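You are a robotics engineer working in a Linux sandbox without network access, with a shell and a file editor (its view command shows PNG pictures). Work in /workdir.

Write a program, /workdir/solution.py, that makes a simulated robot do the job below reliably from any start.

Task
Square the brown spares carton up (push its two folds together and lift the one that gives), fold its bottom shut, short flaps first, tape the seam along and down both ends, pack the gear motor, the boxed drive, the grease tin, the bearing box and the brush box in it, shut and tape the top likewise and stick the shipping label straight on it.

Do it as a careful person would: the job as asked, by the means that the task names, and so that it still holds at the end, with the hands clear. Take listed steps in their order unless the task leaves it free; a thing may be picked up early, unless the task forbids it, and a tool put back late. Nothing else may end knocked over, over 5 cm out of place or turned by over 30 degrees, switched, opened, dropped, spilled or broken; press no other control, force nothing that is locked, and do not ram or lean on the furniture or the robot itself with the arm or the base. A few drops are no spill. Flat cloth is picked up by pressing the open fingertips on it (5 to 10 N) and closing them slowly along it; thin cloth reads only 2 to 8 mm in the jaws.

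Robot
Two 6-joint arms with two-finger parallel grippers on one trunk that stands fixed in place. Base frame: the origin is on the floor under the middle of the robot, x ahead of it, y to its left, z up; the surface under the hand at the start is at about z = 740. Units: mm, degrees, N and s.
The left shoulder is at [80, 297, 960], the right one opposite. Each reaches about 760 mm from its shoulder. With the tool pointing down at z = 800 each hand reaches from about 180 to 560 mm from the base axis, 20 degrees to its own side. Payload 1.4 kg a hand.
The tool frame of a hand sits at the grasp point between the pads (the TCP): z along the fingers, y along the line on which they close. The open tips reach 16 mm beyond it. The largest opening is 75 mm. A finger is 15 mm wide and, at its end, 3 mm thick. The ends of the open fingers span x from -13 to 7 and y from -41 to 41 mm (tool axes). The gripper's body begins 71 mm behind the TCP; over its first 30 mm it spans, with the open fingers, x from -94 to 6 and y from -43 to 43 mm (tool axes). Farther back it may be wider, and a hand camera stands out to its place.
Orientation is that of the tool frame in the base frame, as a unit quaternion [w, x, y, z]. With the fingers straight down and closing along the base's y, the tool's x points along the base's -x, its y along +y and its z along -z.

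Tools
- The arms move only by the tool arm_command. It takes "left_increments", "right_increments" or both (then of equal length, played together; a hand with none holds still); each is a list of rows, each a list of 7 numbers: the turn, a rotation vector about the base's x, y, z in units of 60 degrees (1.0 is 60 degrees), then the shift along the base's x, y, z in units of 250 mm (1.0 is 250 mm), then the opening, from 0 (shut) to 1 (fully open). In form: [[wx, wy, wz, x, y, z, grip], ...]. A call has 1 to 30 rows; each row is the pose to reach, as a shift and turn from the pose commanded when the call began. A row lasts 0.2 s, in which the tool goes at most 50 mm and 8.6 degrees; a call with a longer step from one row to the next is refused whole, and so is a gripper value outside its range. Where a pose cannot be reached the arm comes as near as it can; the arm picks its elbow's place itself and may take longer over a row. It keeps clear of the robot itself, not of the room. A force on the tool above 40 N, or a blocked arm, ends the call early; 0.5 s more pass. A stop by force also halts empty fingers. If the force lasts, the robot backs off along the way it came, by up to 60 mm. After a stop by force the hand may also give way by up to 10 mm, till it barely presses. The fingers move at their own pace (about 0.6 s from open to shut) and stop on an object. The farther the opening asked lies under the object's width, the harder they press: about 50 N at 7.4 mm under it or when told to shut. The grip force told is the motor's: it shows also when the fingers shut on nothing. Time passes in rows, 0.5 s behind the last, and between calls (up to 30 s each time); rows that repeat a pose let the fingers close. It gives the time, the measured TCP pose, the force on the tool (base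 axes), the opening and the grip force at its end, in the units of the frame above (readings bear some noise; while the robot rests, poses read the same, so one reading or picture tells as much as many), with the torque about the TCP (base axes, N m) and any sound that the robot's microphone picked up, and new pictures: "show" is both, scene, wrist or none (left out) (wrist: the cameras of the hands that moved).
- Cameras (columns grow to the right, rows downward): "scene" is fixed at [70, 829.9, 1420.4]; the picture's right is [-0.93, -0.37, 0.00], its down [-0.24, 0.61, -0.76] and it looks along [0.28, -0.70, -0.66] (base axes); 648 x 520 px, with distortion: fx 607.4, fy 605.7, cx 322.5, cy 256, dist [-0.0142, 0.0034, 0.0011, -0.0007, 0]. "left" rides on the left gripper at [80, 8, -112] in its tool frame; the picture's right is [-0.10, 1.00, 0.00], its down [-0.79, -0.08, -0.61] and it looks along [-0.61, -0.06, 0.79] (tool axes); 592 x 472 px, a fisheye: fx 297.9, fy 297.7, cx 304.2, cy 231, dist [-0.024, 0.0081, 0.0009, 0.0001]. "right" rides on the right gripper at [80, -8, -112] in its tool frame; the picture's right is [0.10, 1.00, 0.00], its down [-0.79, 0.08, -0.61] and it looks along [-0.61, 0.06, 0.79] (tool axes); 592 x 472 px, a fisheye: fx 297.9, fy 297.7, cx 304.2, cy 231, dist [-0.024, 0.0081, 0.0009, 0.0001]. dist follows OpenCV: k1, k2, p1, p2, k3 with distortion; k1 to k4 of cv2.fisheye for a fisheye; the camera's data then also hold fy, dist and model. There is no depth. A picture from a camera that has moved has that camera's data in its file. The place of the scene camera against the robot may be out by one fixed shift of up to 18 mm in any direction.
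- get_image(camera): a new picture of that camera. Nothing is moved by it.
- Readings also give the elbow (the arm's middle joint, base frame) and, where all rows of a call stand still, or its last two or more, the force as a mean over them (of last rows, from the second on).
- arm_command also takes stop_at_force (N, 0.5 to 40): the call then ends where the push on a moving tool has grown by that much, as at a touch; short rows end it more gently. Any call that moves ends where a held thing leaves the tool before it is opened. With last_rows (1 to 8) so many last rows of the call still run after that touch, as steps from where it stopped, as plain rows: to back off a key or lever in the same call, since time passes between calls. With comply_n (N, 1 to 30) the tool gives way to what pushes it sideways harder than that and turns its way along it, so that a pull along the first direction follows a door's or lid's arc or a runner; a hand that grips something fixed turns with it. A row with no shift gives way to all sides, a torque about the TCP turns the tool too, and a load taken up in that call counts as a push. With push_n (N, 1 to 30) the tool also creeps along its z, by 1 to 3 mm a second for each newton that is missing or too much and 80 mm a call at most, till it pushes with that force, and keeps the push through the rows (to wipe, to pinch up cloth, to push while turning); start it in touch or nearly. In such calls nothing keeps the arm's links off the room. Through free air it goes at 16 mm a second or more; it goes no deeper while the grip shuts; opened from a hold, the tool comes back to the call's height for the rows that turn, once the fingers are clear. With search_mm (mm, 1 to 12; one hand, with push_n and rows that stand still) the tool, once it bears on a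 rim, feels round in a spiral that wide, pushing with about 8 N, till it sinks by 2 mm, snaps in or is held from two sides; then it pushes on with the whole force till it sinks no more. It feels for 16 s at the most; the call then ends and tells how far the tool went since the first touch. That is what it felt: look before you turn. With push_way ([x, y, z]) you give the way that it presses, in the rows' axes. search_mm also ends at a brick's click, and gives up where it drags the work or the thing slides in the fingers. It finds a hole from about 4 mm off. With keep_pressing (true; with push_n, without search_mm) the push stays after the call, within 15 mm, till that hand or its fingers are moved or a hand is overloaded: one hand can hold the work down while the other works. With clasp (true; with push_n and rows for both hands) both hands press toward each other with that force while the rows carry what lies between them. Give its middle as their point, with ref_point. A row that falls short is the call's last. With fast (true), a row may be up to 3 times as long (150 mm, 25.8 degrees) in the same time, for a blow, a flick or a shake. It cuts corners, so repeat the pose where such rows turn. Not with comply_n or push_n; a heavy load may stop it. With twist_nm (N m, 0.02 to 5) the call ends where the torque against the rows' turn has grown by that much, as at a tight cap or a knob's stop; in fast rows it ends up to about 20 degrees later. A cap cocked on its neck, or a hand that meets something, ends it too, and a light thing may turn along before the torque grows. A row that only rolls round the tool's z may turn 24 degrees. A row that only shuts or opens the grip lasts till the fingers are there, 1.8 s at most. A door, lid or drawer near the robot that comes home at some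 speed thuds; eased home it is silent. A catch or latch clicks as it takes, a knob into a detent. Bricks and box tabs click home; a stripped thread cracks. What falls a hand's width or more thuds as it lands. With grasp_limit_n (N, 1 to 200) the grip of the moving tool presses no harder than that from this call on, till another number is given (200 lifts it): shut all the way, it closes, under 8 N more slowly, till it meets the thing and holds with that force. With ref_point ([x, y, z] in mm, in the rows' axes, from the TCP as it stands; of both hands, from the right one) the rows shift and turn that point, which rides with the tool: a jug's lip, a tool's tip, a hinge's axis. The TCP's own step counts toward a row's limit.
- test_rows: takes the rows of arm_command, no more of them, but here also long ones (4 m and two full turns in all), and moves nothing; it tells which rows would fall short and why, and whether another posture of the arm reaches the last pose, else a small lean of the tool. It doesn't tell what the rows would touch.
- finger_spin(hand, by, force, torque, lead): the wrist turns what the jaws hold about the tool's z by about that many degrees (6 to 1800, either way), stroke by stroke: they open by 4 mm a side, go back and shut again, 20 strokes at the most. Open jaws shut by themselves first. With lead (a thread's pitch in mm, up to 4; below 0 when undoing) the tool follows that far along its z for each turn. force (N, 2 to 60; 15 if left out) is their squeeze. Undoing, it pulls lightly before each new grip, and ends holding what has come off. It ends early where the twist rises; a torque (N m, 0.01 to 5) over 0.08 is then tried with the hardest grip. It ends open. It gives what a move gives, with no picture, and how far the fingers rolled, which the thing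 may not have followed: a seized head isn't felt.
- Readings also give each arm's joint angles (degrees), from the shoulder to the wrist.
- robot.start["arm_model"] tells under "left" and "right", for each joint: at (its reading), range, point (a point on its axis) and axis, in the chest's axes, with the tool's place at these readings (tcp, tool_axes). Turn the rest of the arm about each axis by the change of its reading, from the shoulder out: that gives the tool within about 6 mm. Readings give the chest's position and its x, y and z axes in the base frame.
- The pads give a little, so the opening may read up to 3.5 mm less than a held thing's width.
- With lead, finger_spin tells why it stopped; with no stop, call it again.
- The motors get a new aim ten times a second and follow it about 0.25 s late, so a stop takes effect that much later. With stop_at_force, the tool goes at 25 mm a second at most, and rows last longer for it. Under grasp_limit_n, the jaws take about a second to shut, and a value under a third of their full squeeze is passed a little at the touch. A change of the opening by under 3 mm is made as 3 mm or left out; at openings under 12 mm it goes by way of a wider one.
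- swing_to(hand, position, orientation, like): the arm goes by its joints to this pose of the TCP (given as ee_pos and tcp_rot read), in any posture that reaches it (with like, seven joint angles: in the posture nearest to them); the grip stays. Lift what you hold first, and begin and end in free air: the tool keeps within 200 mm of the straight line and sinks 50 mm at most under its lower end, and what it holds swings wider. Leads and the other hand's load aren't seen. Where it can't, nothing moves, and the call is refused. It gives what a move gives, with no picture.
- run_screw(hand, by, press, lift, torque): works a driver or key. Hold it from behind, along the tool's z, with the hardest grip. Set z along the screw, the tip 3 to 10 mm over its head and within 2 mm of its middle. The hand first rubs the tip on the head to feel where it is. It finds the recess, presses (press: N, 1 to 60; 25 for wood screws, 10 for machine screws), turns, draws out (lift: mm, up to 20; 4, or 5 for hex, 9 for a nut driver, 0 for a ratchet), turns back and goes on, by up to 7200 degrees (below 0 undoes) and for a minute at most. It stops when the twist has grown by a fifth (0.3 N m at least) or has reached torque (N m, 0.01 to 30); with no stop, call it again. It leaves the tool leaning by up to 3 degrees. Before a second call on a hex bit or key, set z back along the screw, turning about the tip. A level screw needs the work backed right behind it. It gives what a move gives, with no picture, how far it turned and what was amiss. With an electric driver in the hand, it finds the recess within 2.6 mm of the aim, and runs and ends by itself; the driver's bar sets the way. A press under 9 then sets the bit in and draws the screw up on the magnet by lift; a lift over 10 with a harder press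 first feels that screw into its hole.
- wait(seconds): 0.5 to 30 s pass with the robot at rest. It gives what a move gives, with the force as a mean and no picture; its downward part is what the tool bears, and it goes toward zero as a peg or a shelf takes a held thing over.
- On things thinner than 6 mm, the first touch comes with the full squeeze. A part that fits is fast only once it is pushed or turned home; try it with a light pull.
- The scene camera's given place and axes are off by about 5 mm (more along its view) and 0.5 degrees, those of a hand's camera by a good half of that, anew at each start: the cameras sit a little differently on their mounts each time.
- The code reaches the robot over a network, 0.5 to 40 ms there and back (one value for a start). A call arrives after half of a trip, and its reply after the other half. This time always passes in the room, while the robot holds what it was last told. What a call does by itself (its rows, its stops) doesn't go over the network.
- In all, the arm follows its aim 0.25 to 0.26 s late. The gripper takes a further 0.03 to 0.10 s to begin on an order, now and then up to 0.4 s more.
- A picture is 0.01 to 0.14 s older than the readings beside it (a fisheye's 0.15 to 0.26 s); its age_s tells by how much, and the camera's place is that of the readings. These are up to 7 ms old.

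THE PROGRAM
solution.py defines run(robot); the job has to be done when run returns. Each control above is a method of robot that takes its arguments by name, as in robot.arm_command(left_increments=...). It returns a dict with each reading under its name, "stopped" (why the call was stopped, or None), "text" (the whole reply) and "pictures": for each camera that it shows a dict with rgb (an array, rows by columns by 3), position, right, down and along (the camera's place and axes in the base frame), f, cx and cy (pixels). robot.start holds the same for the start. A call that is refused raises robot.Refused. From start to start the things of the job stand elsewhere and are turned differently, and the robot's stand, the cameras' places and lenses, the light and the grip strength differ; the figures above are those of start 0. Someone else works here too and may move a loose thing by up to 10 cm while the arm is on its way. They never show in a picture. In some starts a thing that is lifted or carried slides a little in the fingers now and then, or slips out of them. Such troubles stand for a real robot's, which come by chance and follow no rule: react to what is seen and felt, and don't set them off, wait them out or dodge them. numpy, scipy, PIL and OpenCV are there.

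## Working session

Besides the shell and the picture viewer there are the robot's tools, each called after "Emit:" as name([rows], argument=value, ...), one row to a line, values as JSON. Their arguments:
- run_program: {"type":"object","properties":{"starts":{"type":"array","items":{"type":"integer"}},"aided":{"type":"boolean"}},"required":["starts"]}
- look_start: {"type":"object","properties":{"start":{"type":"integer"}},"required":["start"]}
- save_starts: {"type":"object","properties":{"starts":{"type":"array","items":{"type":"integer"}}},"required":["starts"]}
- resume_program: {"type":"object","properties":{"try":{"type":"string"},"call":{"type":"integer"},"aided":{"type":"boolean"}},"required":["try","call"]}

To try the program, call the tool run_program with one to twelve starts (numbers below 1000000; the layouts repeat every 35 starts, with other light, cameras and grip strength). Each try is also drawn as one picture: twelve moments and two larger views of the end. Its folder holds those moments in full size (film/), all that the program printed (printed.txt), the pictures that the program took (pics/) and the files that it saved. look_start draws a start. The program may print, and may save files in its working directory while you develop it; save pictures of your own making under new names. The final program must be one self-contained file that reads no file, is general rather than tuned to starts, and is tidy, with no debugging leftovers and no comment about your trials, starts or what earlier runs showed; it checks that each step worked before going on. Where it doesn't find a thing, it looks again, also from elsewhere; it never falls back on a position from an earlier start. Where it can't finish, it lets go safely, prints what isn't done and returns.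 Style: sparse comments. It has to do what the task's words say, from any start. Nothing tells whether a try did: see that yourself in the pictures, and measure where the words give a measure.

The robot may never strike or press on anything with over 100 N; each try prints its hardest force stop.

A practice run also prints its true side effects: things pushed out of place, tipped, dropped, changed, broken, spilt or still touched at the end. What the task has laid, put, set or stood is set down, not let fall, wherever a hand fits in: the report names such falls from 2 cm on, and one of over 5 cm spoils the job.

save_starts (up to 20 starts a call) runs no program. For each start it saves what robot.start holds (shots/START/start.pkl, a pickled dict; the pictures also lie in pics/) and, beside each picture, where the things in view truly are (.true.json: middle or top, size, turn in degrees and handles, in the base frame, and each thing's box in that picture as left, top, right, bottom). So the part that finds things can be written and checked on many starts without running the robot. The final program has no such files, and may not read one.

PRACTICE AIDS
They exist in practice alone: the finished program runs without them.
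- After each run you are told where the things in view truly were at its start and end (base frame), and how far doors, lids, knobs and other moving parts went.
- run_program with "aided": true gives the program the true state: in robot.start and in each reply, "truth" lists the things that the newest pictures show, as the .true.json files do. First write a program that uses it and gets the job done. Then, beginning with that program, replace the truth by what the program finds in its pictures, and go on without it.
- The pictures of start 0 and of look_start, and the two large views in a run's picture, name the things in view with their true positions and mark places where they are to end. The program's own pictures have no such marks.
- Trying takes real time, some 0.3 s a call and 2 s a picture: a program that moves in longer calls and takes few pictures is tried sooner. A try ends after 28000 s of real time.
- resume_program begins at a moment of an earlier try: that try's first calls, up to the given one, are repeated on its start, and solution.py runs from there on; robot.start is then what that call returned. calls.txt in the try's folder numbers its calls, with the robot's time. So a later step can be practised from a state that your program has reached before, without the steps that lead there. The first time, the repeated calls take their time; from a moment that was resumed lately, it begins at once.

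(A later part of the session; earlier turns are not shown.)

```bash
cd /workdir; sed -n 1,380p src/job.py
```

```text
class Job:
    def __init__(self, robot):
        self.arms = Arms(robot)
        self.things, self.edge, self.packed, self.gun_home = {}, None, [], None

    @property
    def carton(self):
        return self.things['carton']

    def boxes(self, *skip):
        rear = block(self.edge.at(720, 700), self.edge.az, (400, 2000, 240))
        return [rear] + [box for name, thing in self.things.items() if name not in skip for box in thing.boxes()]

    def travel(self, skip=(), loads=None, **goals):
        self.arms.travel(goals, self.boxes(*skip), loads)

    def best(self, hand, poses, lo, hi, opening=0, skip=(), cost=None, enough=15, extra=(), load=None):
        """The choice within bounds for which a run of poses is easiest to take."""
        boxes = TRUNK + self.boxes(*skip) + list(extra)
        balls = hand_balls(opening) if load is None else np.vstack([hand_balls(opening), load])

        def score(x):
            return np.minimum(ease(hand, *poses(x), balls, boxes).min(-1), enough) - (cost(x) if cost else 0)

        x = search(score, lo, hi, size=120)[0]
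        return x, ease(hand, *poses(x[None]), balls, boxes).min()

    def survey(self):
        shots = []
        for az, r, z, tilt in ((0, 110, 1135, 10), (-12, 200, 1155, 20)):
            goals = {}
            for h in HANDS:
                R = aimed(az * SIDE[h], tilt)
                goals[h] = vec(60, 300 * SIDE[h], z) + r * heading(az * SIDE[h]) - R @ CAMERA[h], R, 0
            self.arms.travel(goals, [])
            shots += [self.arms.picture(h) for h in HANDS]
        self.edge, self.things = self.find_all(shots)

    def work_place(self):
        """The spot nearest the middle of both arms' reach where the carton can be turned."""
        boxes = self.boxes('carton') + (self.gun_home.boxes() if self.gun_home else [])

        def score(x):
            p = vec(x[:, 0], x[:, 1], TABLE + 10)
            inside = (p - self.edge.centre) @ heading(self.edge.az)
            return np.minimum(gaps(p, 165, boxes), 0) + 3 * np.minimum(inside - 105, 0) - .3 * norm(x - (385, 0))

        return vec(*search(score, (300, -150), (600, 200))[0], TABLE)

    # Squaring

    def square(self):
        """The left fingertips stop one fold. The right jaws, astride the other, push and lift it, and bend the tube well past square."""
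        arms, flat = self.arms, self.carton
        left, turn = heading(flat.az + 90), rot(Z, flat.az)

        def stop_poses(x):
            return tipped(flat.at(x[:, 2:], vec(204, 204, 175), vec(3, -18, 3)), turn @ rot(-X, x[:, :1]) @ aimed(0, x[:, 1:2] + vec(0, -4, 0)))[:2]

        def astride(angle, slant, lean, start):
            """The fold, and the point between the fingertips, their axes and their opening, when the walls stand at an angle."""
            fold = start + 162 * ((cos(2) - cos(angle))[..., None] * left + (sin(angle) - sin(2))[..., None] * Z)
            opening = np.interp(angle, (15, 30, 45, 88), (32, 27, 27, 55))
            depth = np.interp(angle, (15, 45, 65, 90, 112, 136), (3, 24, 28, 27, 18, 11))
            aside = np.interp(angle, (45, 65, 90), (13.5, 8, 0)) + np.interp(angle, (15, 30), (2.5, 0))
            S = turn @ rot(X, np.interp(angle, (15, 50, 90, 136), (0, 1, 1, 1)) * (np.minimum(45, 90 - angle / 2) - slant) + slant)
            return fold, fold + aside[..., None] * S[..., 1] - depth[..., None] * S[..., 2], S @ aimed(0, lean), opening / 75

        def lift_poses(x):
            return tipped(*astride(vec(2, 2, 45, 90), x[:, :1], x[:, 1:2], flat.at(x[:, 2:], vec(-207, -170, -198, -198), 3))[1:3])[:2]

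        x, room = self.best('left', stop_poses, (27, -5, -30), (42, 40, 15), skip=['carton'], cost=lambda x: np.abs(x - (32, 12, -5)) @ (.2, .1, .1))
        y, more = self.best('right', lift_poses, (25, 0, -30), (45, 40, 15), 40, ['carton'], lambda y: np.abs(y - (38, 10, x[2])) @ (.2, .15, .2))
        self.note('square', x, room, y, more)
        stop = stop_poses(x[None])[1][0, 0]
        A, C = flat.at(x[2], 206, 2), flat.at(y[2], -208, 3)

        def at(angle, push, press=0, stand=9, by=0 * Z):
            fold, point, R, grip = astride(np.float64(angle), *y[:2], C)
            way = unit(A - fold)
            return (pushing('left', A + by, stop, -push * way * (1, 1, 0) - stand * Z),
                    pushing('right', point + by, R, push * way - press * Z, grip))

        def tips():
            p, R = arms.pose('right')
            return arms.tip('left'), p + TIP * R[:, 2] - arms.opening('right') / 2 * R[:, 1]

        self.travel(**dict(zip(HANDS, at(2, 0, 0, 0, 70 * Z))))
        self.look_at_folds()
        arms.both([at(2, 0, 0, 0, 14 * Z)], speed=80)
        arms.both([at(2, 0, 3, 7, -2 * Z)], speed=30)
        A, C = tips()
        C = C + 12 * left
        arms.move({'right': [at(2, 5, 2)[1]]}, speed=30)
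        A, C = tips()
        span = norm(A - C)
        self.note('span', span, (A - flat.centre) @ turn, (C - flat.centre) @ turn)
        for stage in ((3, 9), (5, 13), (8, 17), (12, 20), (18, 18), (30, 10), (45, 7), (65, 5), (88, 3.5)):
            arms.both([at(*stage)], speed=50)
            self.note(stage, (tips()[0] - A) @ turn, (tips()[1] - C) @ turn, span - norm(np.subtract(*tips())), describe(merged([dict(truth=arms.ask('get_image', camera='right').get('truth'))]))[-30:])
        shift = float(np.clip((self.work_place() - flat.at(0, 77)) @ left, -170, -50)) * left
        arms.both([at(88, 3.5, 0, 0, 10 * Z), at(88, 3.5, 0, 0, 10 * Z + shift), at(90, 3, 9, 0, shift)], speed=70)
        self.things['carton'] = Thing('tube', flat.at(0, 77) + shift, flat.az)
        self.watch('shifted')
        p, R, _ = arms.aim['left']
        arms.move({'left': [(p + 30 * left + 25 * Z, R, 0), (p + 60 * left + 200 * Z - 40 * turn[:, 0], R, 0),
                            (p + 150 * left + 220 * Z - 60 * turn[:, 0], R, 0)]}, speed=180)

        def bend(angle, push, press, by=0):
            _, point, R, grip = astride(np.float64(angle), *y[:2], C)
            return pushing('right', point + shift + by, R, push * left - press * Z, grip)

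        arms.move({'right': [bend(100, 2.5, 9), bend(112, 1.5, 8), bend(124, 1, 7), bend(136, 1, 9)]}, speed=60)
        arms.ask('wait', seconds=8)
        arms.move({'right': [bend(124, 0, 3), bend(112, 0, 2), bend(100, 0, 1), bend(88, 0, 0), bend(88, 0, 0, 60 * Z - 50 * left)]}, speed=80)
        self.see_tube()

    def stand_up(self):
        """Tips the lying tube over its far end by its upper long flap, so that its bottom comes up."""
        arms, tube, place = self.arms, self.carton, self.work_place()
        pivots = tube.at(131), place - HALF[1] * X
        stages = np.array([(0, 0, 0, 32), (15, 0, 0, 17), (31, 0, 0, 0), (31, 0, 25, 0), (50, .5, 25, 0), (70, 1, 25, 0),
                           (70, 1, 0, 0), (80, 1, 0, 0), (90, 1, 0, 0), (0, 0, 0, 32)], float)
        depth = vec(*[18] * 9, -32)[:, None]

        def poses(x, s):
            tilt, share, lift, bend = stages.T
            A = rot(Z, tube.az * (1 - share)) @ rot(Y, tilt)
            F = A @ rot(Y, bend)
            p = pivots[0] + share[:, None] * (pivots[1] - pivots[0]) + lift[:, None] * Z + apply(A, vec(-262, x[:, 1:], 165))
            return p + depth * F[..., 0], F @ rot(Z, -s * x[:, :1]) @ frame(X, s * Y)

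        options = {h: self.best(h, lambda x: poses(x, SIDE[h]), (0, -25), (55, 25), 60, ['carton'],
                                lambda x: np.abs(x - (30, 0)) @ (.1, .2)) for h in HANDS}
        hand = max(HANDS, key=lambda h: options[h][1])
        self.note('stand', options)
        p, R = (a[0] for a in poses(options[hand][0][None], SIDE[hand]))
        self.rest(OTHER[hand])
        self.travel(**{hand: (p[9], R[9], .8)})
        arms.move({hand: [(p[0], R[0], .8), (p[0], R[0], .5), (p[1], R[1], .35), (p[2], R[2], .2)]}, speed=70)
        self.pinch(hand)
        arms.move({hand: [(p[k], R[k], 0) for k in (3, 4, 5)]}, speed=80)
        arms.move({hand: [(p[k], R[k], 0) for k in (6, 7, 8)]}, speed=50)
        self.things['carton'] = Carton(place, 90, STANDING)
        arms.grip(hand, .5)
        arms.shift(hand, 35 * Z - 30 * R[8][:, 2])
        self.see_carton()

    def rest(self, *hands):
        goals = {}
        for h in hands:
            goals[h] = vec(290, 290 * SIDE[h], 1040), aimed(-15 * SIDE[h], 25), 0
        self.travel(**goals)

    def look(self, target, far=340, tilt=38):
        """Pictures of a point from both sides."""
        goals = {}
        for h in HANDS:
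            az = azimuth(target - vec(100, 400 * SIDE[h], 0))
            goals[h] = self.arms.viewpoint(h, target, self.boxes(), az, tilt, far, goals.get(OTHER[h]))
        self.travel(**goals)
        return [self.arms.picture(h) for h in HANDS]

    def turn_carton(self, az):
        """Carries the carton by an upright long flap to the work place, with its seam toward az."""
        arms, c, place = self.arms, self.carton, self.work_place()
        share = np.linspace(0, 1, 7)
        skew, along = (g.reshape(-1, 1) for g in np.meshgrid(np.arange(-10, 56, 5.0), np.arange(-45, 46, 15.0)))
        boxes, options = TRUNK + self.boxes('carton'), []
        for hand, k, back, by in product(HANDS, (1, 3), (0, 180), wrap(az - c.az, 180) + vec(-180, 0, 180)):
            if abs(by) < 125:
                p = c.centre + share[:, None] * (place - c.centre) + apply(rot(Z, by * share), c.crease(k) - c.centre + 60 * Z + along[..., None] * c.out(0))
                R = aimed(c.az + back + by * share, skew)
                room = np.minimum(ease(hand, p + 12 * Z, R, hand_balls(50), boxes).min(-1), ease(hand, p[:, 0], R[:, 0], PALM, c.boxes()))
                room = np.minimum(room, joints_for(hand, p[:, ::6] + 50 * Z, R[:, ::6])[1].min(-1) + 5)
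                score = np.minimum(room, 15) - .08 * np.abs(along[:, 0]) - .02 * abs(by) - .03 * np.abs(skew[:, 0])
                i = score.argmax()
                options.append((score[i], hand, p[i], R[i], c.az + by))
        score, hand, p, R, az = max(options, key=lambda option: option[0])
        self.note('turn', score, hand, az)
        self.rest(OTHER[hand])
        self.travel(**{hand: (p[0] + 50 * Z, R[0], .65)})
        arms.move({hand: [(p[0], R[0], .65)]}, speed=70)
        self.pinch(hand)
        arms.move({hand: [(a + 14 * Z, b, 0) for a, b in zip(p, R)]}, speed=80, turn=30)
        arms.move({hand: [(p[-1], R[-1], 0)]}, speed=30)
        self.things['carton'] = Carton(place, wrap(az - 45, 180) + 45, c.hinge, c.flaps)
        arms.grip(hand, .5)
        arms.shift(hand, 50 * Z)
        self.see_carton()

    # Folding

    def fork(self, hand, x, inward, up, lean):
        """Open jaws at a hand's flap: the upper fingertip folds it, the lower one centres the carton from outside the wall."""
        c, s = self.carton, SIDE[hand]
        k = c.facing(s * Y)
        S = aimed(azimuth(-c.out(k)), lean, -90 * s)
        R = S @ rot(-Y, x[:, 1:])
        upper = c.crease(k) - inward[:, None] * c.out(k) + up[:, None] * Z + x[:, :1, None] * S[..., 0]
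        return upper - TIP * R[..., 2] - 38 * R[..., 1] * np.sign(R[..., 2:, 1]), R

    def fold_pair(self, deep):
        """Folds the flaps to the left and right together, as far as the last of the given stages, and lets go."""
        arms, c = self.arms, self.carton
        splayed = bool(c.flaps[[c.facing(Y), c.facing(-Y)]].min() < -12)
        there = [(-72, 50, 45)] * splayed + [(-30, 50, 45), (0, 48, 45), (28, 47, 45), (48, 42, 45), (54, 20, 42)] + deep
        stages = np.array(there + deep[-2::-1] + [(52, 15, 38), (40, 50, 42), (5, 80, 42), (-35, 85, 45)], float)
        boxes = TRUNK + self.boxes('carton') + [box for k in range(4) if k % 2 != c.facing(Y) % 2 for box in c.boxes()[2 * k:2 * k + 2]]

        def score(x):
            room = [ease(h, *self.fork(h, x[:, (0, 1 + i)], *stages.T), hand_balls(75), boxes).min(-1) for i, h in enumerate(HANDS)]
            return np.minimum(np.minimum(*room), 14) - np.abs(x - (15, 0, 0)) @ (.08, .08, .08)

        x, room = search(score, (0, -10, -10), (50, 30, 30), size=60, rounds=5)
        self.note('fork', x, room)
        ways = {h: [(p, R, 1) for p, R in zip(*(a[0] for a in self.fork(h, x[None, (0, 1 + i)], *stages.T)))] for i, h in enumerate(HANDS)}
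        last = len(there) - 1
        self.travel(**{h: way[0] for h, way in ways.items()})
        arms.move({h: way[1:2] for h, way in ways.items()}, speed=70)
        for k in range(2, last):
            arms.track({h: way[k] for h, way in ways.items()}, tries=1)
        self.note('folded', arms.track({h: way[last] for h, way in ways.items()}, within=2.5, tries=4))
        self.watch('over')
        arms.move({h: way[last + 1:] for h, way in ways.items()}, speed=90)

    def fold_short(self):
        self.fold_pair([(54, 0, 35), (48, -24, 27), (44, -33, 23) if self.packed else (34, -44, 19)])
        self.carton.flaps[::2] = 88
        self.see_carton()

    def bending(self, hand, stages, lo, hi, best):
        """Poses for pinching the flap on a hand's side, at stages (the flap's angle, the distance from its crease)."""
        c, s = self.carton, SIDE[hand]
        k = c.facing(s * Y)
        angle, up = np.array(stages, float).T
        F = rot(Z, c.az + 90 * k) @ rot(-Y, angle)

        def poses(x):
            return c.crease(k) + apply(F, vec(0, s * x[:, 1:], up)), F @ aimed(-90 * s, x[:, :1])

        x, room = self.best(hand, poses, lo, hi, 30, ['carton'], lambda x: np.abs(x - best) @ (.1, .1))
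        self.note('bend', x, room)
        return list(zip(*(a[0] for a in poses(x[None]))))

    def start_long_flap(self):
        """Bends the left long flap over the short ones, while the right hand's open fingers between them hold both down."""
        arms, c = self.arms, self.carton
        k = c.facing(Y)
        bent = Carton(c.centre, c.az, c.hinge, 30 * (np.arange(4) == k)).boxes()

        def poses(x):
            return tipped(c.at(0, 0, c.hinge - TABLE + vec(105, 25, -17)) - x[:, 1:, None] * c.out(k), aimed(azimuth(c.out(k)), x[:, :1]).repeat(3, 1))[:2]

        x, room = self.best('right', poses, (15, 0), (35, 30), 75, ['carton'], extra=bent[2:4] + bent[6:], enough=30)
        self.note('start', x, room)
        hold = [(p, R, 1) for p, R in zip(*(a[0] for a in poses(x[None])))]
        way = self.bending('left', [(0, 120), (0, 62), (28, 62), (42, 62), (57, 62), (28, 62), (28, 125)], (45, 75), (60, 95), (52, 90))

        def go(stages, grip):
            arms.move({'left': [(*way[k], grip) for k in stages]}, speed=70, turn=25)

        self.travel(right=hold[0], left=(*way[0], .6))
        go([1], .6)
        self.pinch('left')
        arms.move({'right': hold[1:]}, speed=50)
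        self.watch('wedged')
        go([2], 0)
        self.watch('started')
        arms.move({'right': [hold[1], hold[0], (hold[0][0] - 110 * c.out(k) + 20 * Z, *hold[0][1:])]}, speed=100)
        go([3, 4], 0)
        self.watch('bent')
        go([5], 0)
        go([5, 6], .4)
        c.flaps[k] = 30
        self.see_carton()

    def fold_long(self):
        self.fold_pair([(55, 10, 38), (55, 2, 35)])
        self.carton.flaps[1::2] = 50
        self.see_carton()

    def pinning(self, along, force=0, up=0):
        """The left hand's open fingers on both long flaps."""
        c = self.carton
        return pushing('left', c.at(along, 0, c.hinge - TABLE + 3.5 + up), aimed(c.az, 29), -force * Z, 1)

    def hold_shut(self):
        arms = self.arms
        self.travel(left=self.pinning(-50, up=75))
        for height in (45, 22, 5, 2):
            arms.track({'left': self.pinning(-50, up=height)}, tries=1)
        self.note('held', arms.read['left_contact_force'])
        arms.move({'left': [self.pinning(-50, 20)]}, speed=40)
        self.carton.flaps[:] = 90
        self.watch('held')

    # Taping

    def holding(self, roller, G, force=0 * Z, weight=GUN_WEIGHT, grip=0):
        """The right hand's waypoint for a place of the gun's roller and a direction of its axes."""
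        loads = (force, roller), (weight * Z, roller + G @ (GUN_MASS - ROLLER))
        return (*pressing('right', roller + G @ (HANDLE - ROLLER), G @ self.gun_grip, *loads), grip)

    def roller(self):
        p, R = self.arms.pose('right')
        return p + R @ self.gun_grip.T @ (ROLLER - HANDLE)

    def gun_load(self):
        return {'right': np.column_stack([(GUN_BALLS[:, :3] - HANDLE) @ self.gun_grip, GUN_BALLS[:, 3]])}

    def carrying_grip(self):
        gun = self.things['tape gun']
        lean = self.best('right', lambda x: (gun.at(*HANDLE) + vec(0, 90)[:, None] * Z + 0 * x[..., None], aimed(gun.az + vec(0, 0), x)),
                         [20], [45], 52, ['tape gun'], lambda x: .1 * x[:, 0], 12)[0][0]
        return aimed(0, lean)

    def take_gun(self, grip):
        arms, self.gun_grip = self.arms, grip

        def at(lift, weight, opening):
            gun = self.things['tape gun']
            return self.holding(gun.at(*ROLLER) + lift * Z, rot(Z, gun.az), weight=weight, grip=opening)

        self.travel(right=at(90, 0, .7))
        self.see_gun()
        arms.move({'right': [at(60, 0, .7), at(0, 0, .7)]}, speed=80)
        arms.track({'right': at(0, 0, .7)}, within=2, tries=1, most=3)
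        if not 17 < arms.grip('right', 0, hold=3, grasp_limit_n=200) < 27:
            raise Failed('the gun is not between the fingers')
        arms.move({'right': [at(5, GUN_WEIGHT, 0), at(80, GUN_WEIGHT, 0)]}, speed=80)
        return self.things.pop('tape gun')

    def put_gun(self, place):
        def at(lift, weight=GUN_WEIGHT, opening=0):
            return self.holding(place.at(*ROLLER) + lift * Z, rot(Z, place.az), weight=weight, grip=opening)

        self.travel(right=at(80), loads=self.gun_load())
        self.arms.move({'right': [at(12)]}, speed=90)
        self.arms.move({'right': [at(0), at(0, 0)]}, speed=35)
        self.arms.grip('right', .7)
        self.arms.move({'right': [at(90, 0, .7)]})
        self.things['tape gun'] = place

    def parking_place(self, grip):
        """Where the gun can be laid down with the given grip and taken again with the working one."""
        work, boxes = self.work_place(), self.boxes('tape gun', 'carton')

        def score(x):
            G = rot(Z, x[:, 2:])
            centre = vec(x[:, :1], x[:, 1:2], TABLE)
            balls = centre + apply(G, GUN_BALLS[:, :3])
            handle = centre + apply(G, HANDLE) + vec(0, 90)[:, None] * Z
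            reach = [ease('right', handle, (G @ g).repeat(2, 1), hand_balls(52), TRUNK + boxes).min(-1) for g in (grip, WORKING_GRIP)]
            clear = gaps(balls, GUN_BALLS[:, 3], boxes).min(-1)
            apart = (norm((balls - work)[..., :2]) - GUN_BALLS[:, 3]).min(-1) - 165
            inside = self.on_table(balls[:, 5:]).min(-1) - 20
            rooms = np.stack([2.5 * reach[0], 2.5 * reach[1], clear, apart, inside])
            return np.minimum(rooms.min(0), 30) + .1 * np.minimum(rooms, 70).sum(0)

        x, room = search(score, (200, -750, -150), (700, -100, 130), size=480)
        self.note('park', x, room)
        return Thing('tape gun', x, x[2])

    def on_table(self, points):
        local = (points - self.edge.centre) @ rot(Z, self.edge.az)
        return np.minimum(local[..., 0], local[..., 1])

    def turn_gun(self):
        """Lays the gun down turned, because the hand can take the working grip only from there."""
        self.first_grip = self.carrying_grip()
        place = self.parking_place(self.first_grip)
        self.gun_home = self.take_gun(self.first_grip)
        self.put_gun(place)

    def tape(self):
        """Tapes up the far end, along the seam and down the near end, where tipping the gun cuts the tape."""
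        arms, c = self.arms, self.carton
```

```bash
cd /workdir; sed -n 380,749p src/job.py
```

```text
        arms, c = self.arms, self.carton
        A, top, wall = rot(Z, c.az), c.at(0, 0, c.hinge + 3.5 - TABLE), HALF[0] + ROLLER_RADIUS
        miss = np.zeros(3)  # where the roller is, less where it is read

        def at(along, up, tilt, push=0, press=0):
            G = A @ rot(-Y, np.float64(tilt)) @ np.column_stack([-Z, X, -Y])
            return self.holding(top + A @ (vec(along, 0, up) - miss), G, A @ vec(push, 0, -press))

        def go(*stages, speed=35, **how):
            arms.move({'right': [at(*stage) for stage in stages]}, speed=speed, **how)
            self.note(stages[-1], (self.roller() - top) @ A + miss)

        def feel(axis, place):
            miss[axis] = place - (self.roller() - top) @ A[:, axis]

        place = self.take_gun(WORKING_GRIP)
        self.travel(right=at(140, 40, 0), loads=self.gun_load())
        miss[1:] = self.aim_gun()[1:]
        go((160, 10, 0), (160, -40, 0), speed=80)
        go((wall, -40, 0, -6))
        feel(0, wall)
        go((wall, -40, 0, -8), hold=2)
        self.watch('wall')
        go((wall, 0, 0, -6), (wall + 2, 32, 0), (104, 30, 5), (102, 13, 8, 0, 7))
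        feel(2, 13)
        self.watch('top')
        arms.move({'left': [self.pinning(-85, 14)], 'right': [at(60, 13, 10, 0, 7)]}, speed=35)
        miss[1] = self.aim_gun()[1]
        go((20, 13, 12, 0, 7))
        (held, R), lean, pin = arms.pose('left'), aimed(c.az - 45, 45), top + A @ vec(25, 35, 0)
        arms.move({'left': [(held + 25 * Z, R, 1)]}, speed=60)
        arms.move({'left': [(held + 35 * Z + 150 * A[:, 1], R, 0), tipped(top + A @ vec(40, 150, 40), lean)]})
        miss[0] = 0
        go((-40, 13, 35, 0, 7), (-85, 13, 48, 0, 7))
        feel(2, 13)
        arms.move({'left': [tipped(pin + 20 * Z, lean), tipped(pin, lean), pushing('left', pin, lean, -20 * Z)]}, speed=70)
        self.watch('pinned')
        go((-120, 13, 48, 0, 6), (-158, 13, 48), (-158, -13, 48), (-wall, -13, 48, 5))
        feel(0, -wall)
        go((-wall, -47, 48, 6))
        go((-wall, -43, 26, 6), turn=15, hold=1)
        self.watch('cut')
        go((-165, -40, 30), (-175, 0, 40), (-160, 45, 40), speed=60)
        arms.move({'left': [tipped(pin + 20 * Z, lean), tipped(pin + 80 * Z + 100 * A[:, 1], lean)]})
        self.put_gun(place)
        self.see_carton()

    def return_gun(self):
        self.rest('left')
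        self.take_gun(self.first_grip)
        self.put_gun(self.gun_home)
        self.gun_home = None

    # Labelling

    def take_label(self):
        """Pinches the end that sticks out of the feeder, with one finger above and one below, and draws the label off."""
        arms, c, feeder = self.arms, self.carton, self.things['label feeder']

        def poses(x):
            points = np.stack([feeder.at(-69, 0, 75), feeder.at(-190, 0, 125), c.at(-37, LABEL_ASIDE, 120), c.at(-90, LABEL_ASIDE, 190)])
            return tipped(points, aimed(vec(feeder.az, feeder.az, c.az, c.az), x[:, :1], 90 * np.sign(x[:, 1:])))[:2]

        x, room = self.best('left', poses, (42, -1), (52, 1), 45, ['label feeder', 'carton'], lambda x: .2 * np.abs(x[:, 0] - 48) - x[:, 1])
        self.note('label', x, room)
        self.label_grip = aimed(0, x[0], 90 * np.sign(x[1]))

        def at(along, up, grip):
            feeder = self.things['label feeder']
            return tipped(feeder.at(along, 0, 75 + up), rot(Z, feeder.az) @ self.label_grip, grip)

        self.rest('right')
        self.travel(left=at(-135, 10, .6))
        for along in (-98, -69):
            self.see_label()
            arms.move({'left': [at(along, 2, .6)]}, speed=40)
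        arms.track({'left': at(-69, 2, .6)}, within=2, tries=1, most=3)
        arms.move({'left': [at(-67, 10, 0)]}, hold=3, grasp_limit_n=200)
        arms.move({'left': [at(-90, 16, 0), at(-130, 22, 0), at(-190, 50, 0), at(-190, 130, 0)]}, speed=60)

    def stick_label(self):
        """Sets the hanging label's far end on the carton, lowers the rest about that end, and rubs it down."""
        arms = self.arms

        def at(slope, grip=0, back=0, up=0):
            c = self.carton
            point = c.at(36 - 76 * cos(slope) - back, LABEL_ASIDE, c.hinge - TABLE + 19.5 + 76 * sin(slope) + up)
            return tipped(point, rot(Z, c.az) @ self.label_grip, grip)

        self.travel(left=at(56, up=45), loads={'left': np.array([(x, 0, z, 22) for x in (-20, 20) for z in (40, 90)])})
        self.see_top()
        arms.move({'left': [at(56, up=15)]}, speed=50)
        arms.track({'left': at(56, up=12)}, within=1.5, tries=2, most=3)
        arms.move({'left': [at(slope) for slope in (56, 45, 30, 15, 0)]}, speed=30)
        arms.grip('left', .2)
        arms.move({'left': [at(0, .2, 15, 4), at(0, .2, 45, 20), at(0, .2, 55, 70)]}, speed=35)

    def rub_label(self):
        arms, c = self.arms, self.carton

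        def at(along, grip, force=0, up=0):
            return pushing('left', c.at(along, LABEL_ASIDE, c.hinge - TABLE + 3.5 + up), aimed(c.az - 10, 24), -force * Z, grip)

        self.travel(left=at(0, 0, up=40))
        for grip, stops in ((0, (0, 42)), (0, (0, -42)), (.65, (0, 42)), (.65, (0, -42))):
            arms.move({'left': [at(0, grip, up=15), at(0, grip), at(0, grip, 9)]}, speed=50, hold=2)
            arms.move({'left': [at(stops[1], grip, 9)]}, speed=25, hold=3)
            self.note('rub', arms.read['left_contact_force'], (arms.tip('left') - c.at(0, 0, c.hinge - TABLE + 3.5)) @ rot(Z, c.az))
            arms.move({'left': [at(stops[1], grip), at(stops[1], grip, up=20)]}, speed=60)
        arms.shift('left', 50 * Z)
        self.see_carton()

    # Turning over

    def lay_down(self):
        """Clasps the carton by a top corner and rolls it over its far edge, so that its open end faces the robot."""
        arms, c, place = self.arms, self.carton, self.work_place()
        u, v = c.out(0), c.out(1)
        start, end = c.at(-96), place + 100 * u + max(0, 140 - self.on_table(place)) * X
        # Each stage: the share of the way, the distance short of the end, the height, and the hands' roll.
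        share, back, height, roll = np.array([(0, 0, 162, 0), (.3, 160, 215, 8), (.7, 170, 255, 16), (1, 180, 280, 22), (1, 150, 266, 22),
                                              (1, 100, 258, 22), (1, 50, 241, 22), (1, 0, 216, 22)], float).T
        pivots = start + share[:, None] * (end - back[:, None] * u - start) + height[:, None] * Z

        def poses(x, s):
            """The pad of the lower finger meets the wall with its edge, which holds and yet lets the carton swing."""
            R = rot(v, x[:, :1] + roll) @ aimed(c.az - 90 * s, x[:, 1:2], -90 * s) @ rot(-Y, x[:, 2:])
            return pivots + s * HALF[1] * v - TIP * R[..., 2] + 37.5 * R[..., 1] * np.sign(R[..., 2:, 1]), R

        ways = {}
        for h in HANDS:
            x, room = self.best(h, lambda x: poses(x, SIDE[h]), (-60, 30, -10), (10, 34, 15), 75, ['carton'],
                                lambda x: np.abs(x - (-30, 32, 4)) @ (.1, .2, .2))
            self.note('clasp', h, x, room)
            ways[SIDE[h]] = h, *(a[0] for a in poses(x[None], SIDE[h]))

        def at(k, gap=0, force=0, up=0):
            return [(*pressing(h, p[k] + gap * s * v + up * Z, R[k], (-force * s * v, pivots[k] + HALF[1] * s * v)), 1) for s, (h, p, R) in ways.items()]

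        self.travel(**dict(zip(HANDS, at(0, 40, up=30))))
        arms.both([at(0, 15), at(0), at(0, 0, 8)], speed=50)
        arms.both([at(k, 0, 8) for k in range(1, len(pivots))], speed=65)
        self.watch('laid')
        arms.both([at(-1), at(-1, 30, up=5)], speed=60)
        self.things['carton'] = Thing('lying carton', end - 74 * u, c.az)
        self.see_lying()

    def set_upright(self):
        """Takes the lying carton by a long flap and stands it on its bottom."""
        arms, c, place = self.arms, self.carton, self.work_place()
        tip, share = vec(0, 0, 10, 27, 45, 63, 80, 90, 90), vec(0, 0, .2, .45, .7, .9, 1, 1, 1)
        height = 118.5 * cos(tip) + 92.5 * sin(tip) + vec(0, *[16] * 7, 0)
        centres = c.centre + share[:, None] * (place - c.centre) + height[:, None] * Z
        roof = [(c.at(0, 0, 235), rot(Z, c.az), vec(92.5, 83.5, 2))]
        boxes, options = TRUNK + self.boxes('carton'), []
        for hand in HANDS:
            def poses(x):
                A = rot(Z, c.az + share * (SIDE[hand] * x[:, 2:] - c.az)) @ rot(Y, tip)
                p, R = centres + apply(A, vec(-76, 81.7 * SIDE[hand], x[:, 1:2])), A @ aimed(0, x[:, :1])
                return np.hstack([p, p[:, (0, -1)] - 50 * R[..., 2][:, (0, -1)]]), np.hstack([R, R[:, (0, -1)]])

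            def score(x):
                p, R = poses(x)
                rooms = [ease(hand, p, R, hand_balls(45), boxes).min(-1), ease(hand, p[:, 0], R[:, 0], hand_balls(45), roof),
                         ease(hand, p[:, 0], R[:, 0], PALM, c.boxes())]
                return np.minimum(np.min(rooms, 0), 15) - np.abs(x - (75, 20, 50)) @ (.05, .02, .02)

            x, room = search(score, (60, -40, 0), (95, 70, 90), size=120)
            options.append((room, hand, *(a[0] for a in poses(x[None])), SIDE[hand] * x[2], x))
        self.note('upright', [(round(o[0]), o[1][0], o[5]) for o in options])
        _, hand, p, R, az = max(options, key=lambda option: option[0])[:5]
        self.rest(OTHER[hand])
        self.travel(**{hand: (p[-2], R[-2], .6)})
        arms.move({hand: [(p[0], R[0], .6)]}, speed=70)
        self.pinch(hand)
        arms.move({hand: [(a, b, 0) for a, b in zip(p[1:-3], R[1:-3])]}, speed=80, turn=28)
        self.watch('hanging')
        arms.move({hand: [(p[-3], R[-3], 0)]}, speed=30)
        self.things['carton'] = Carton(place, az, UPRIGHT)
        arms.grip(hand, .5)
        arms.move({hand: [(p[-1], R[-1], .5)]})
        self.see_carton()

    def pinch(self, hand):
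        if not 1.2 < self.arms.grip(hand, 0, hold=3, grasp_limit_n=200) < 6:
            raise Failed('the flap is not between the fingers')

    # Packing

    def splay(self):
        """Bends the short flaps outward, both at once, to let a hand and its camera into the carton."""
        arms, c = self.arms, self.carton
        stages = [(0, 115), (0, 66), (-25, 66), (-50, 66), (-74, 66), (-55, 66), (-40, 66), (-40, 120)]
        ways = {h: self.bending(h, stages, (10, -10), (50, 40), (25, 0)) for h in HANDS}

        def go(stages, grip, **how):
            arms.move({h: [(*way[k], grip) for k in stages] for h, way in ways.items()}, **how)

        self.travel(**{h: (*way[0], .6) for h, way in ways.items()})
        go([1], .6, speed=70)
        go([1], 0, hold=3, grasp_limit_n=200)
        if not all(1.2 < arms.opening(h) < 6 for h in HANDS):
            raise Failed('the flaps are not between the fingers')
        go([2, 3, 4], 0, turn=30)
        self.watch('splayed')
        go([5, 6], 0, turn=30)
        go([6, 7], .4, speed=70)
        c.flaps[::2] = -40
        self.see_carton()

    def grasp(self, thing, turn, lean, offset=0):
        """The tool's pose on one of the goods, in the thing's own axes."""
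        R = aimed(turn, lean)
        return heading(turn) * np.asarray(offset)[..., None] + max(8, SIZES[thing.name][2] - 18) * Z - TIP * R[..., 2], R

    def grasp_options(self, thing):
        """For each hand and width to be spanned: the best turn of the tool at each of the LEANS, and the room that it leaves."""
        length, width, _ = SIZES[thing.name]
        A, boxes = rot(Z, thing.az), TRUNK + self.boxes(thing.name)
        for hand, span in product(HANDS, {width, length}):
            if SIDE[hand] * thing.centre[1] > -60 and span < 60:
                turns = np.arange(0, 360, 15 if thing.name == 'grease tin' else 90 if length == width else 180) + 90.0 * (span != width)
                p, R = self.grasp(thing, turns[:, None], LEANS)
                p, R = thing.centre + apply(A, p), A @ R
                room = np.minimum(*(ease(hand, p - back * R[..., 2], R, hand_balls(span + 20), boxes) for back in (0, 70)))
                sight = p[..., None, :] + np.linspace(.1, .7, 7)[:, None] * apply(R, CAMERA[hand])[..., None, :]
                room = np.minimum(room, gaps(sight, 0, boxes).min(-1) - 8)
                yield hand, span, turns[room.argmax(0)], room.max(0)

    def plan_packing(self, thing):
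        """The best grasp and way into the carton."""
        c, (length, width, tall) = self.carton, SIZES[thing.name]
        far = c.out(c.facing(X))
        left = np.cross(Z, far)
        slot = c.centre + SLOTS[thing.name][0] * far + SLOTS[thing.name][1] * left
        packed = [box for other in self.packed for box in other.boxes()]
        height = vec(0, 30, 70, 110, 150, 195)[:, None]
        plans = []
        for hand, span, turns, outside in self.grasp_options(thing):
            along = length + width - span
            corners = np.array(list(product((-.5, 0, .5), (-.5, .5), (0, 1)))) * (along, span, tall)
            play = max(0, along - 50) / 2

            def poses(x):
                lean, offset, ahead, aside, yaw, pitch, roll = x[:, :7].T
                p, R = self.grasp(thing, 0.0, lean, offset * play)
                A = rot(Z, azimuth(-SIDE[hand] * left) + yaw) @ rot(X, roll) @ rot(-Y, pitch)
                low = apply(A[:, None], corners)[..., 2].min(1, keepdims=True)
                foot = slot + ahead[:, None] * far + aside[:, None] * left + (FLOOR - TABLE - low + x[:, 11:]) * Z
                way = (foot + apply(A, p))[:, None] + height * (Z + x[:, None, 7:8] * far + x[:, None, 8:9] * left)
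                share = (height[:, 0] / 195) ** 1.5
                B = rot(-left, x[:, 9:10] * share) @ rot(far, x[:, 10:11] * share) @ A[:, None]
                return way, B @ R[:, None], way[:, :, None] + apply(B[:, :, None], (corners - p[:, None])[:, None]), foot, A

            def rooms(x):
                p, R, load, foot, _ = poses(x)
                walls = (HALF[:2] - 3.6 - np.abs((load[:, :-1] - c.centre) @ rot(Z, c.az))[..., :2]).min((1, 2, 3))
                reach, clear = joints_for(hand, p, R)[1].min(-1), ease(hand, p, R, hand_balls(span + 12), c.boxes(20), False).min(-1)
                others = np.minimum(gaps(load[:, :2], 0, packed).min((1, 2)), 3 + ease(hand, p[:, 0], R[:, 0], hand_balls(span + 12), packed, False))
                return np.stack([np.interp(x[:, 0], LEANS, outside), reach, clear, walls, others]), norm(foot - slot)

            def score(x):
                room, off = rooms(x)
                tilt = np.hypot(x[:, 5], x[:, 6])
                lack = np.maximum(vec(6, 5, 11, 6, 5)[:, None] - room, 0)
                return -lack.sum(0) - .15 * off - .1 * tilt - np.maximum(tilt - 16, 0) - .05 * np.abs(x[:, 4]) - np.abs(x[:, 1]) - .2 * x[:, 11]

            x, value = search(score, (-25, -1, -8, -8, -10, -16, -16, -.3, -.4, -5, -25, 0), (20, 1, 8, 8, 10, 16, 16, .3, .4, 35, 25, 8), rounds=12)
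            p, R, _, foot, A = (a[0] for a in poses(x[None]))
            turn = turns[np.abs(LEANS - x[0]).argmin()]
            plans.append(dict(value=value, hand=hand, span=span, grasp=self.grasp(thing, turn, x[0], x[1] * play), way=list(zip(p, R)), x=x,
                              rooms=rooms(x[None])[0][:, 0], place=Thing(thing.name, foot, azimuth(A[:, 0]) + 90 * (span != width), FLOOR)))
        return max(plans, key=lambda plan: plan['value'])

    def plan_relay(self, thing):
        """A grasp, and a free spot near the arm from which the thing can be taken with upright fingers."""
        plans = []
        for hand, span, turns, room in self.grasp_options(thing):
            value = np.minimum(room, 10) - .05 * np.abs(LEANS)
            k = value.argmax()
            plans.append(dict(value=value[k], hand=hand, span=span, grasp=self.grasp(thing, turns[k], LEANS[k])))
        plan = max(plans, key=lambda plan: plan['value'])
        hand, (p, R), boxes = plan['hand'], plan['grasp'], self.boxes(thing.name)
        base = vec(60, 300 * SIDE[hand], TABLE)

        def poses(x):
            spot, A = base + x[:, :1] * heading(x[:, 1]), rot(Z, x[:, 1] + x[:, 2] - azimuth(-R[:, 0]))
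            return spot, spot + apply(A, p), A @ R

        def score(x):
            spot, p, R = poses(x)
            free = gaps(spot + 20 * Z, SIZES[thing.name][0] / 2, boxes)
            room = np.minimum(np.minimum(ease(hand, p, R, hand_balls(75), TRUNK + boxes), free - 15), self.on_table(spot) - 50)
            return np.minimum(room, 15) + .1 * np.minimum(gaps(spot + 90 * Z, 0, boxes), 120) - .1 * np.abs(x[:, 0] - 330) - .02 * np.abs(x[:, 2])

        x = search(score, (250, -70, -70), (520, 70, 70), size=120)[0]
        spot, p, Q = (a[0] for a in poses(x[None]))
        self.note('relay', plan['value'], x)
        return dict(plan, way=[(p, Q), (p + 30 * Z, Q), (p + 95 * Z, Q)], place=Thing(thing.name, spot, azimuth((Q @ R.T)[:, 0])))

    def carry(self, name, plan):
        """Takes one of the goods and sets it down as planned. Tells whether it was still where the plan expects it."""
        arms, hand, span, planned = self.arms, plan['hand'], plan['span'], self.things[name]
        wide = min(1, (span + 22) / 75)

        def at(back, opening):
            thing, (p, R) = self.things[name], plan['grasp']
            A = rot(Z, planned.az + wrap(thing.az - planned.az, 90) * (name != 'grease tin'))
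            return thing.centre + A @ (p - back * R[:, 2]), A @ R, opening

        def take():
            for back in (32, 0):
                if not self.see_thing(hand, name) or norm(self.things[name].centre - planned.centre) > 20:
                    return False
                arms.move({hand: [at(back, wide)]}, speed=45)
                if arms.off(hand) > 13:
                    return False
            arms.track({hand: at(0, wide)}, within=2, tries=1, most=3)
            return abs(arms.grip(hand, 0, hold=2, grasp_limit_n=SQUEEZE[name]) - span + 1.5) < 6

        above = at(75, wide)
        self.travel(**{hand: above})
        if not take():
            arms.grip(hand, wide)
            arms.move({hand: [above]})
            self.find_thing(name)
            return False
        arms.shift(hand, 95 * Z, speed=90)
        self.note('lifted', arms.opening(hand), arms.pose(hand)[0] - arms.aim[hand][0])
        del self.things[name]
        size, (p, R) = vec(*SIZES[name]), plan['grasp']
        load = np.column_stack([(np.array(list(product((-.3, .3), [0], [.5]))) * size - p) @ R, [size[1] * .6] * 2])
        self.travel(loads={hand: load}, **{hand: (*plan['way'][-1], 0)})
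        arms.move({hand: [(p, R, 0) for p, R in plan['way'][-2:0:-1]]}, speed=80)
        arms.move({hand: [(*plan['way'][0], 0)]}, speed=35)
        self.note('down', arms.pose(hand)[0] - arms.aim[hand][0])
        free = (span + 12) / 75
        arms.grip(hand, free)
        arms.move({hand: [(p, R, free) for p, R in plan['way'][1:]]}, speed=90)
        self.things[name] = plan['place']
        return True

    def pack(self, name):
        relayed = False
        for _ in range(5):
            plan = self.plan_packing(self.things[name])
            self.note('plan', plan['hand'], plan['value'], plan['rooms'], plan['x'])
            relay = not relayed and plan['rooms'][0] < 8 and plan['rooms'].min() < 3
            if relay:
                plan = self.plan_relay(self.things[name])
            self.rest(OTHER[plan['hand']])
            if self.carry(name, plan):
                if not relay:
                    self.packed.append(self.things.pop(name))
                    return self.see_carton()
                relayed = True
        raise Failed('the %s keeps moving' % name)

    def steps(self):
        return [('look round', self.survey), ('square the carton', self.square), ('stand the carton up', self.stand_up),
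                ('fold the short bottom flaps', self.fold_short), ('turn the carton', lambda: self.turn_carton(-20)),
                ('turn the gun', self.turn_gun),
                ('fold the long bottom flaps', self.fold_long), ('hold the bottom shut', self.hold_shut), ('tape the bottom', self.tape),
                ('lay the carton down', self.lay_down), ('set the carton upright', self.set_upright),
                ('turn the carton', lambda: self.turn_carton(90)),
                ('spread the short flaps', self.splay), *[('pack the ' + name, lambda name=name: self.pack(name)) for name in GOODS],
                ('fold the short top flaps', self.fold_short), ('turn the carton', lambda: self.turn_carton(-25)),
                ('start a long top flap', self.start_long_flap), ('fold the long top flaps', self.fold_long), ('hold the top shut', self.hold_shut), ('tape the top', self.tape),
                ('take the label', self.take_label), ('stick the label on', self.stick_label), ('rub the label down', self.rub_label),
                ('put the gun back', self.return_gun), ('clear the hands', lambda: self.rest(*HANDS))]
```

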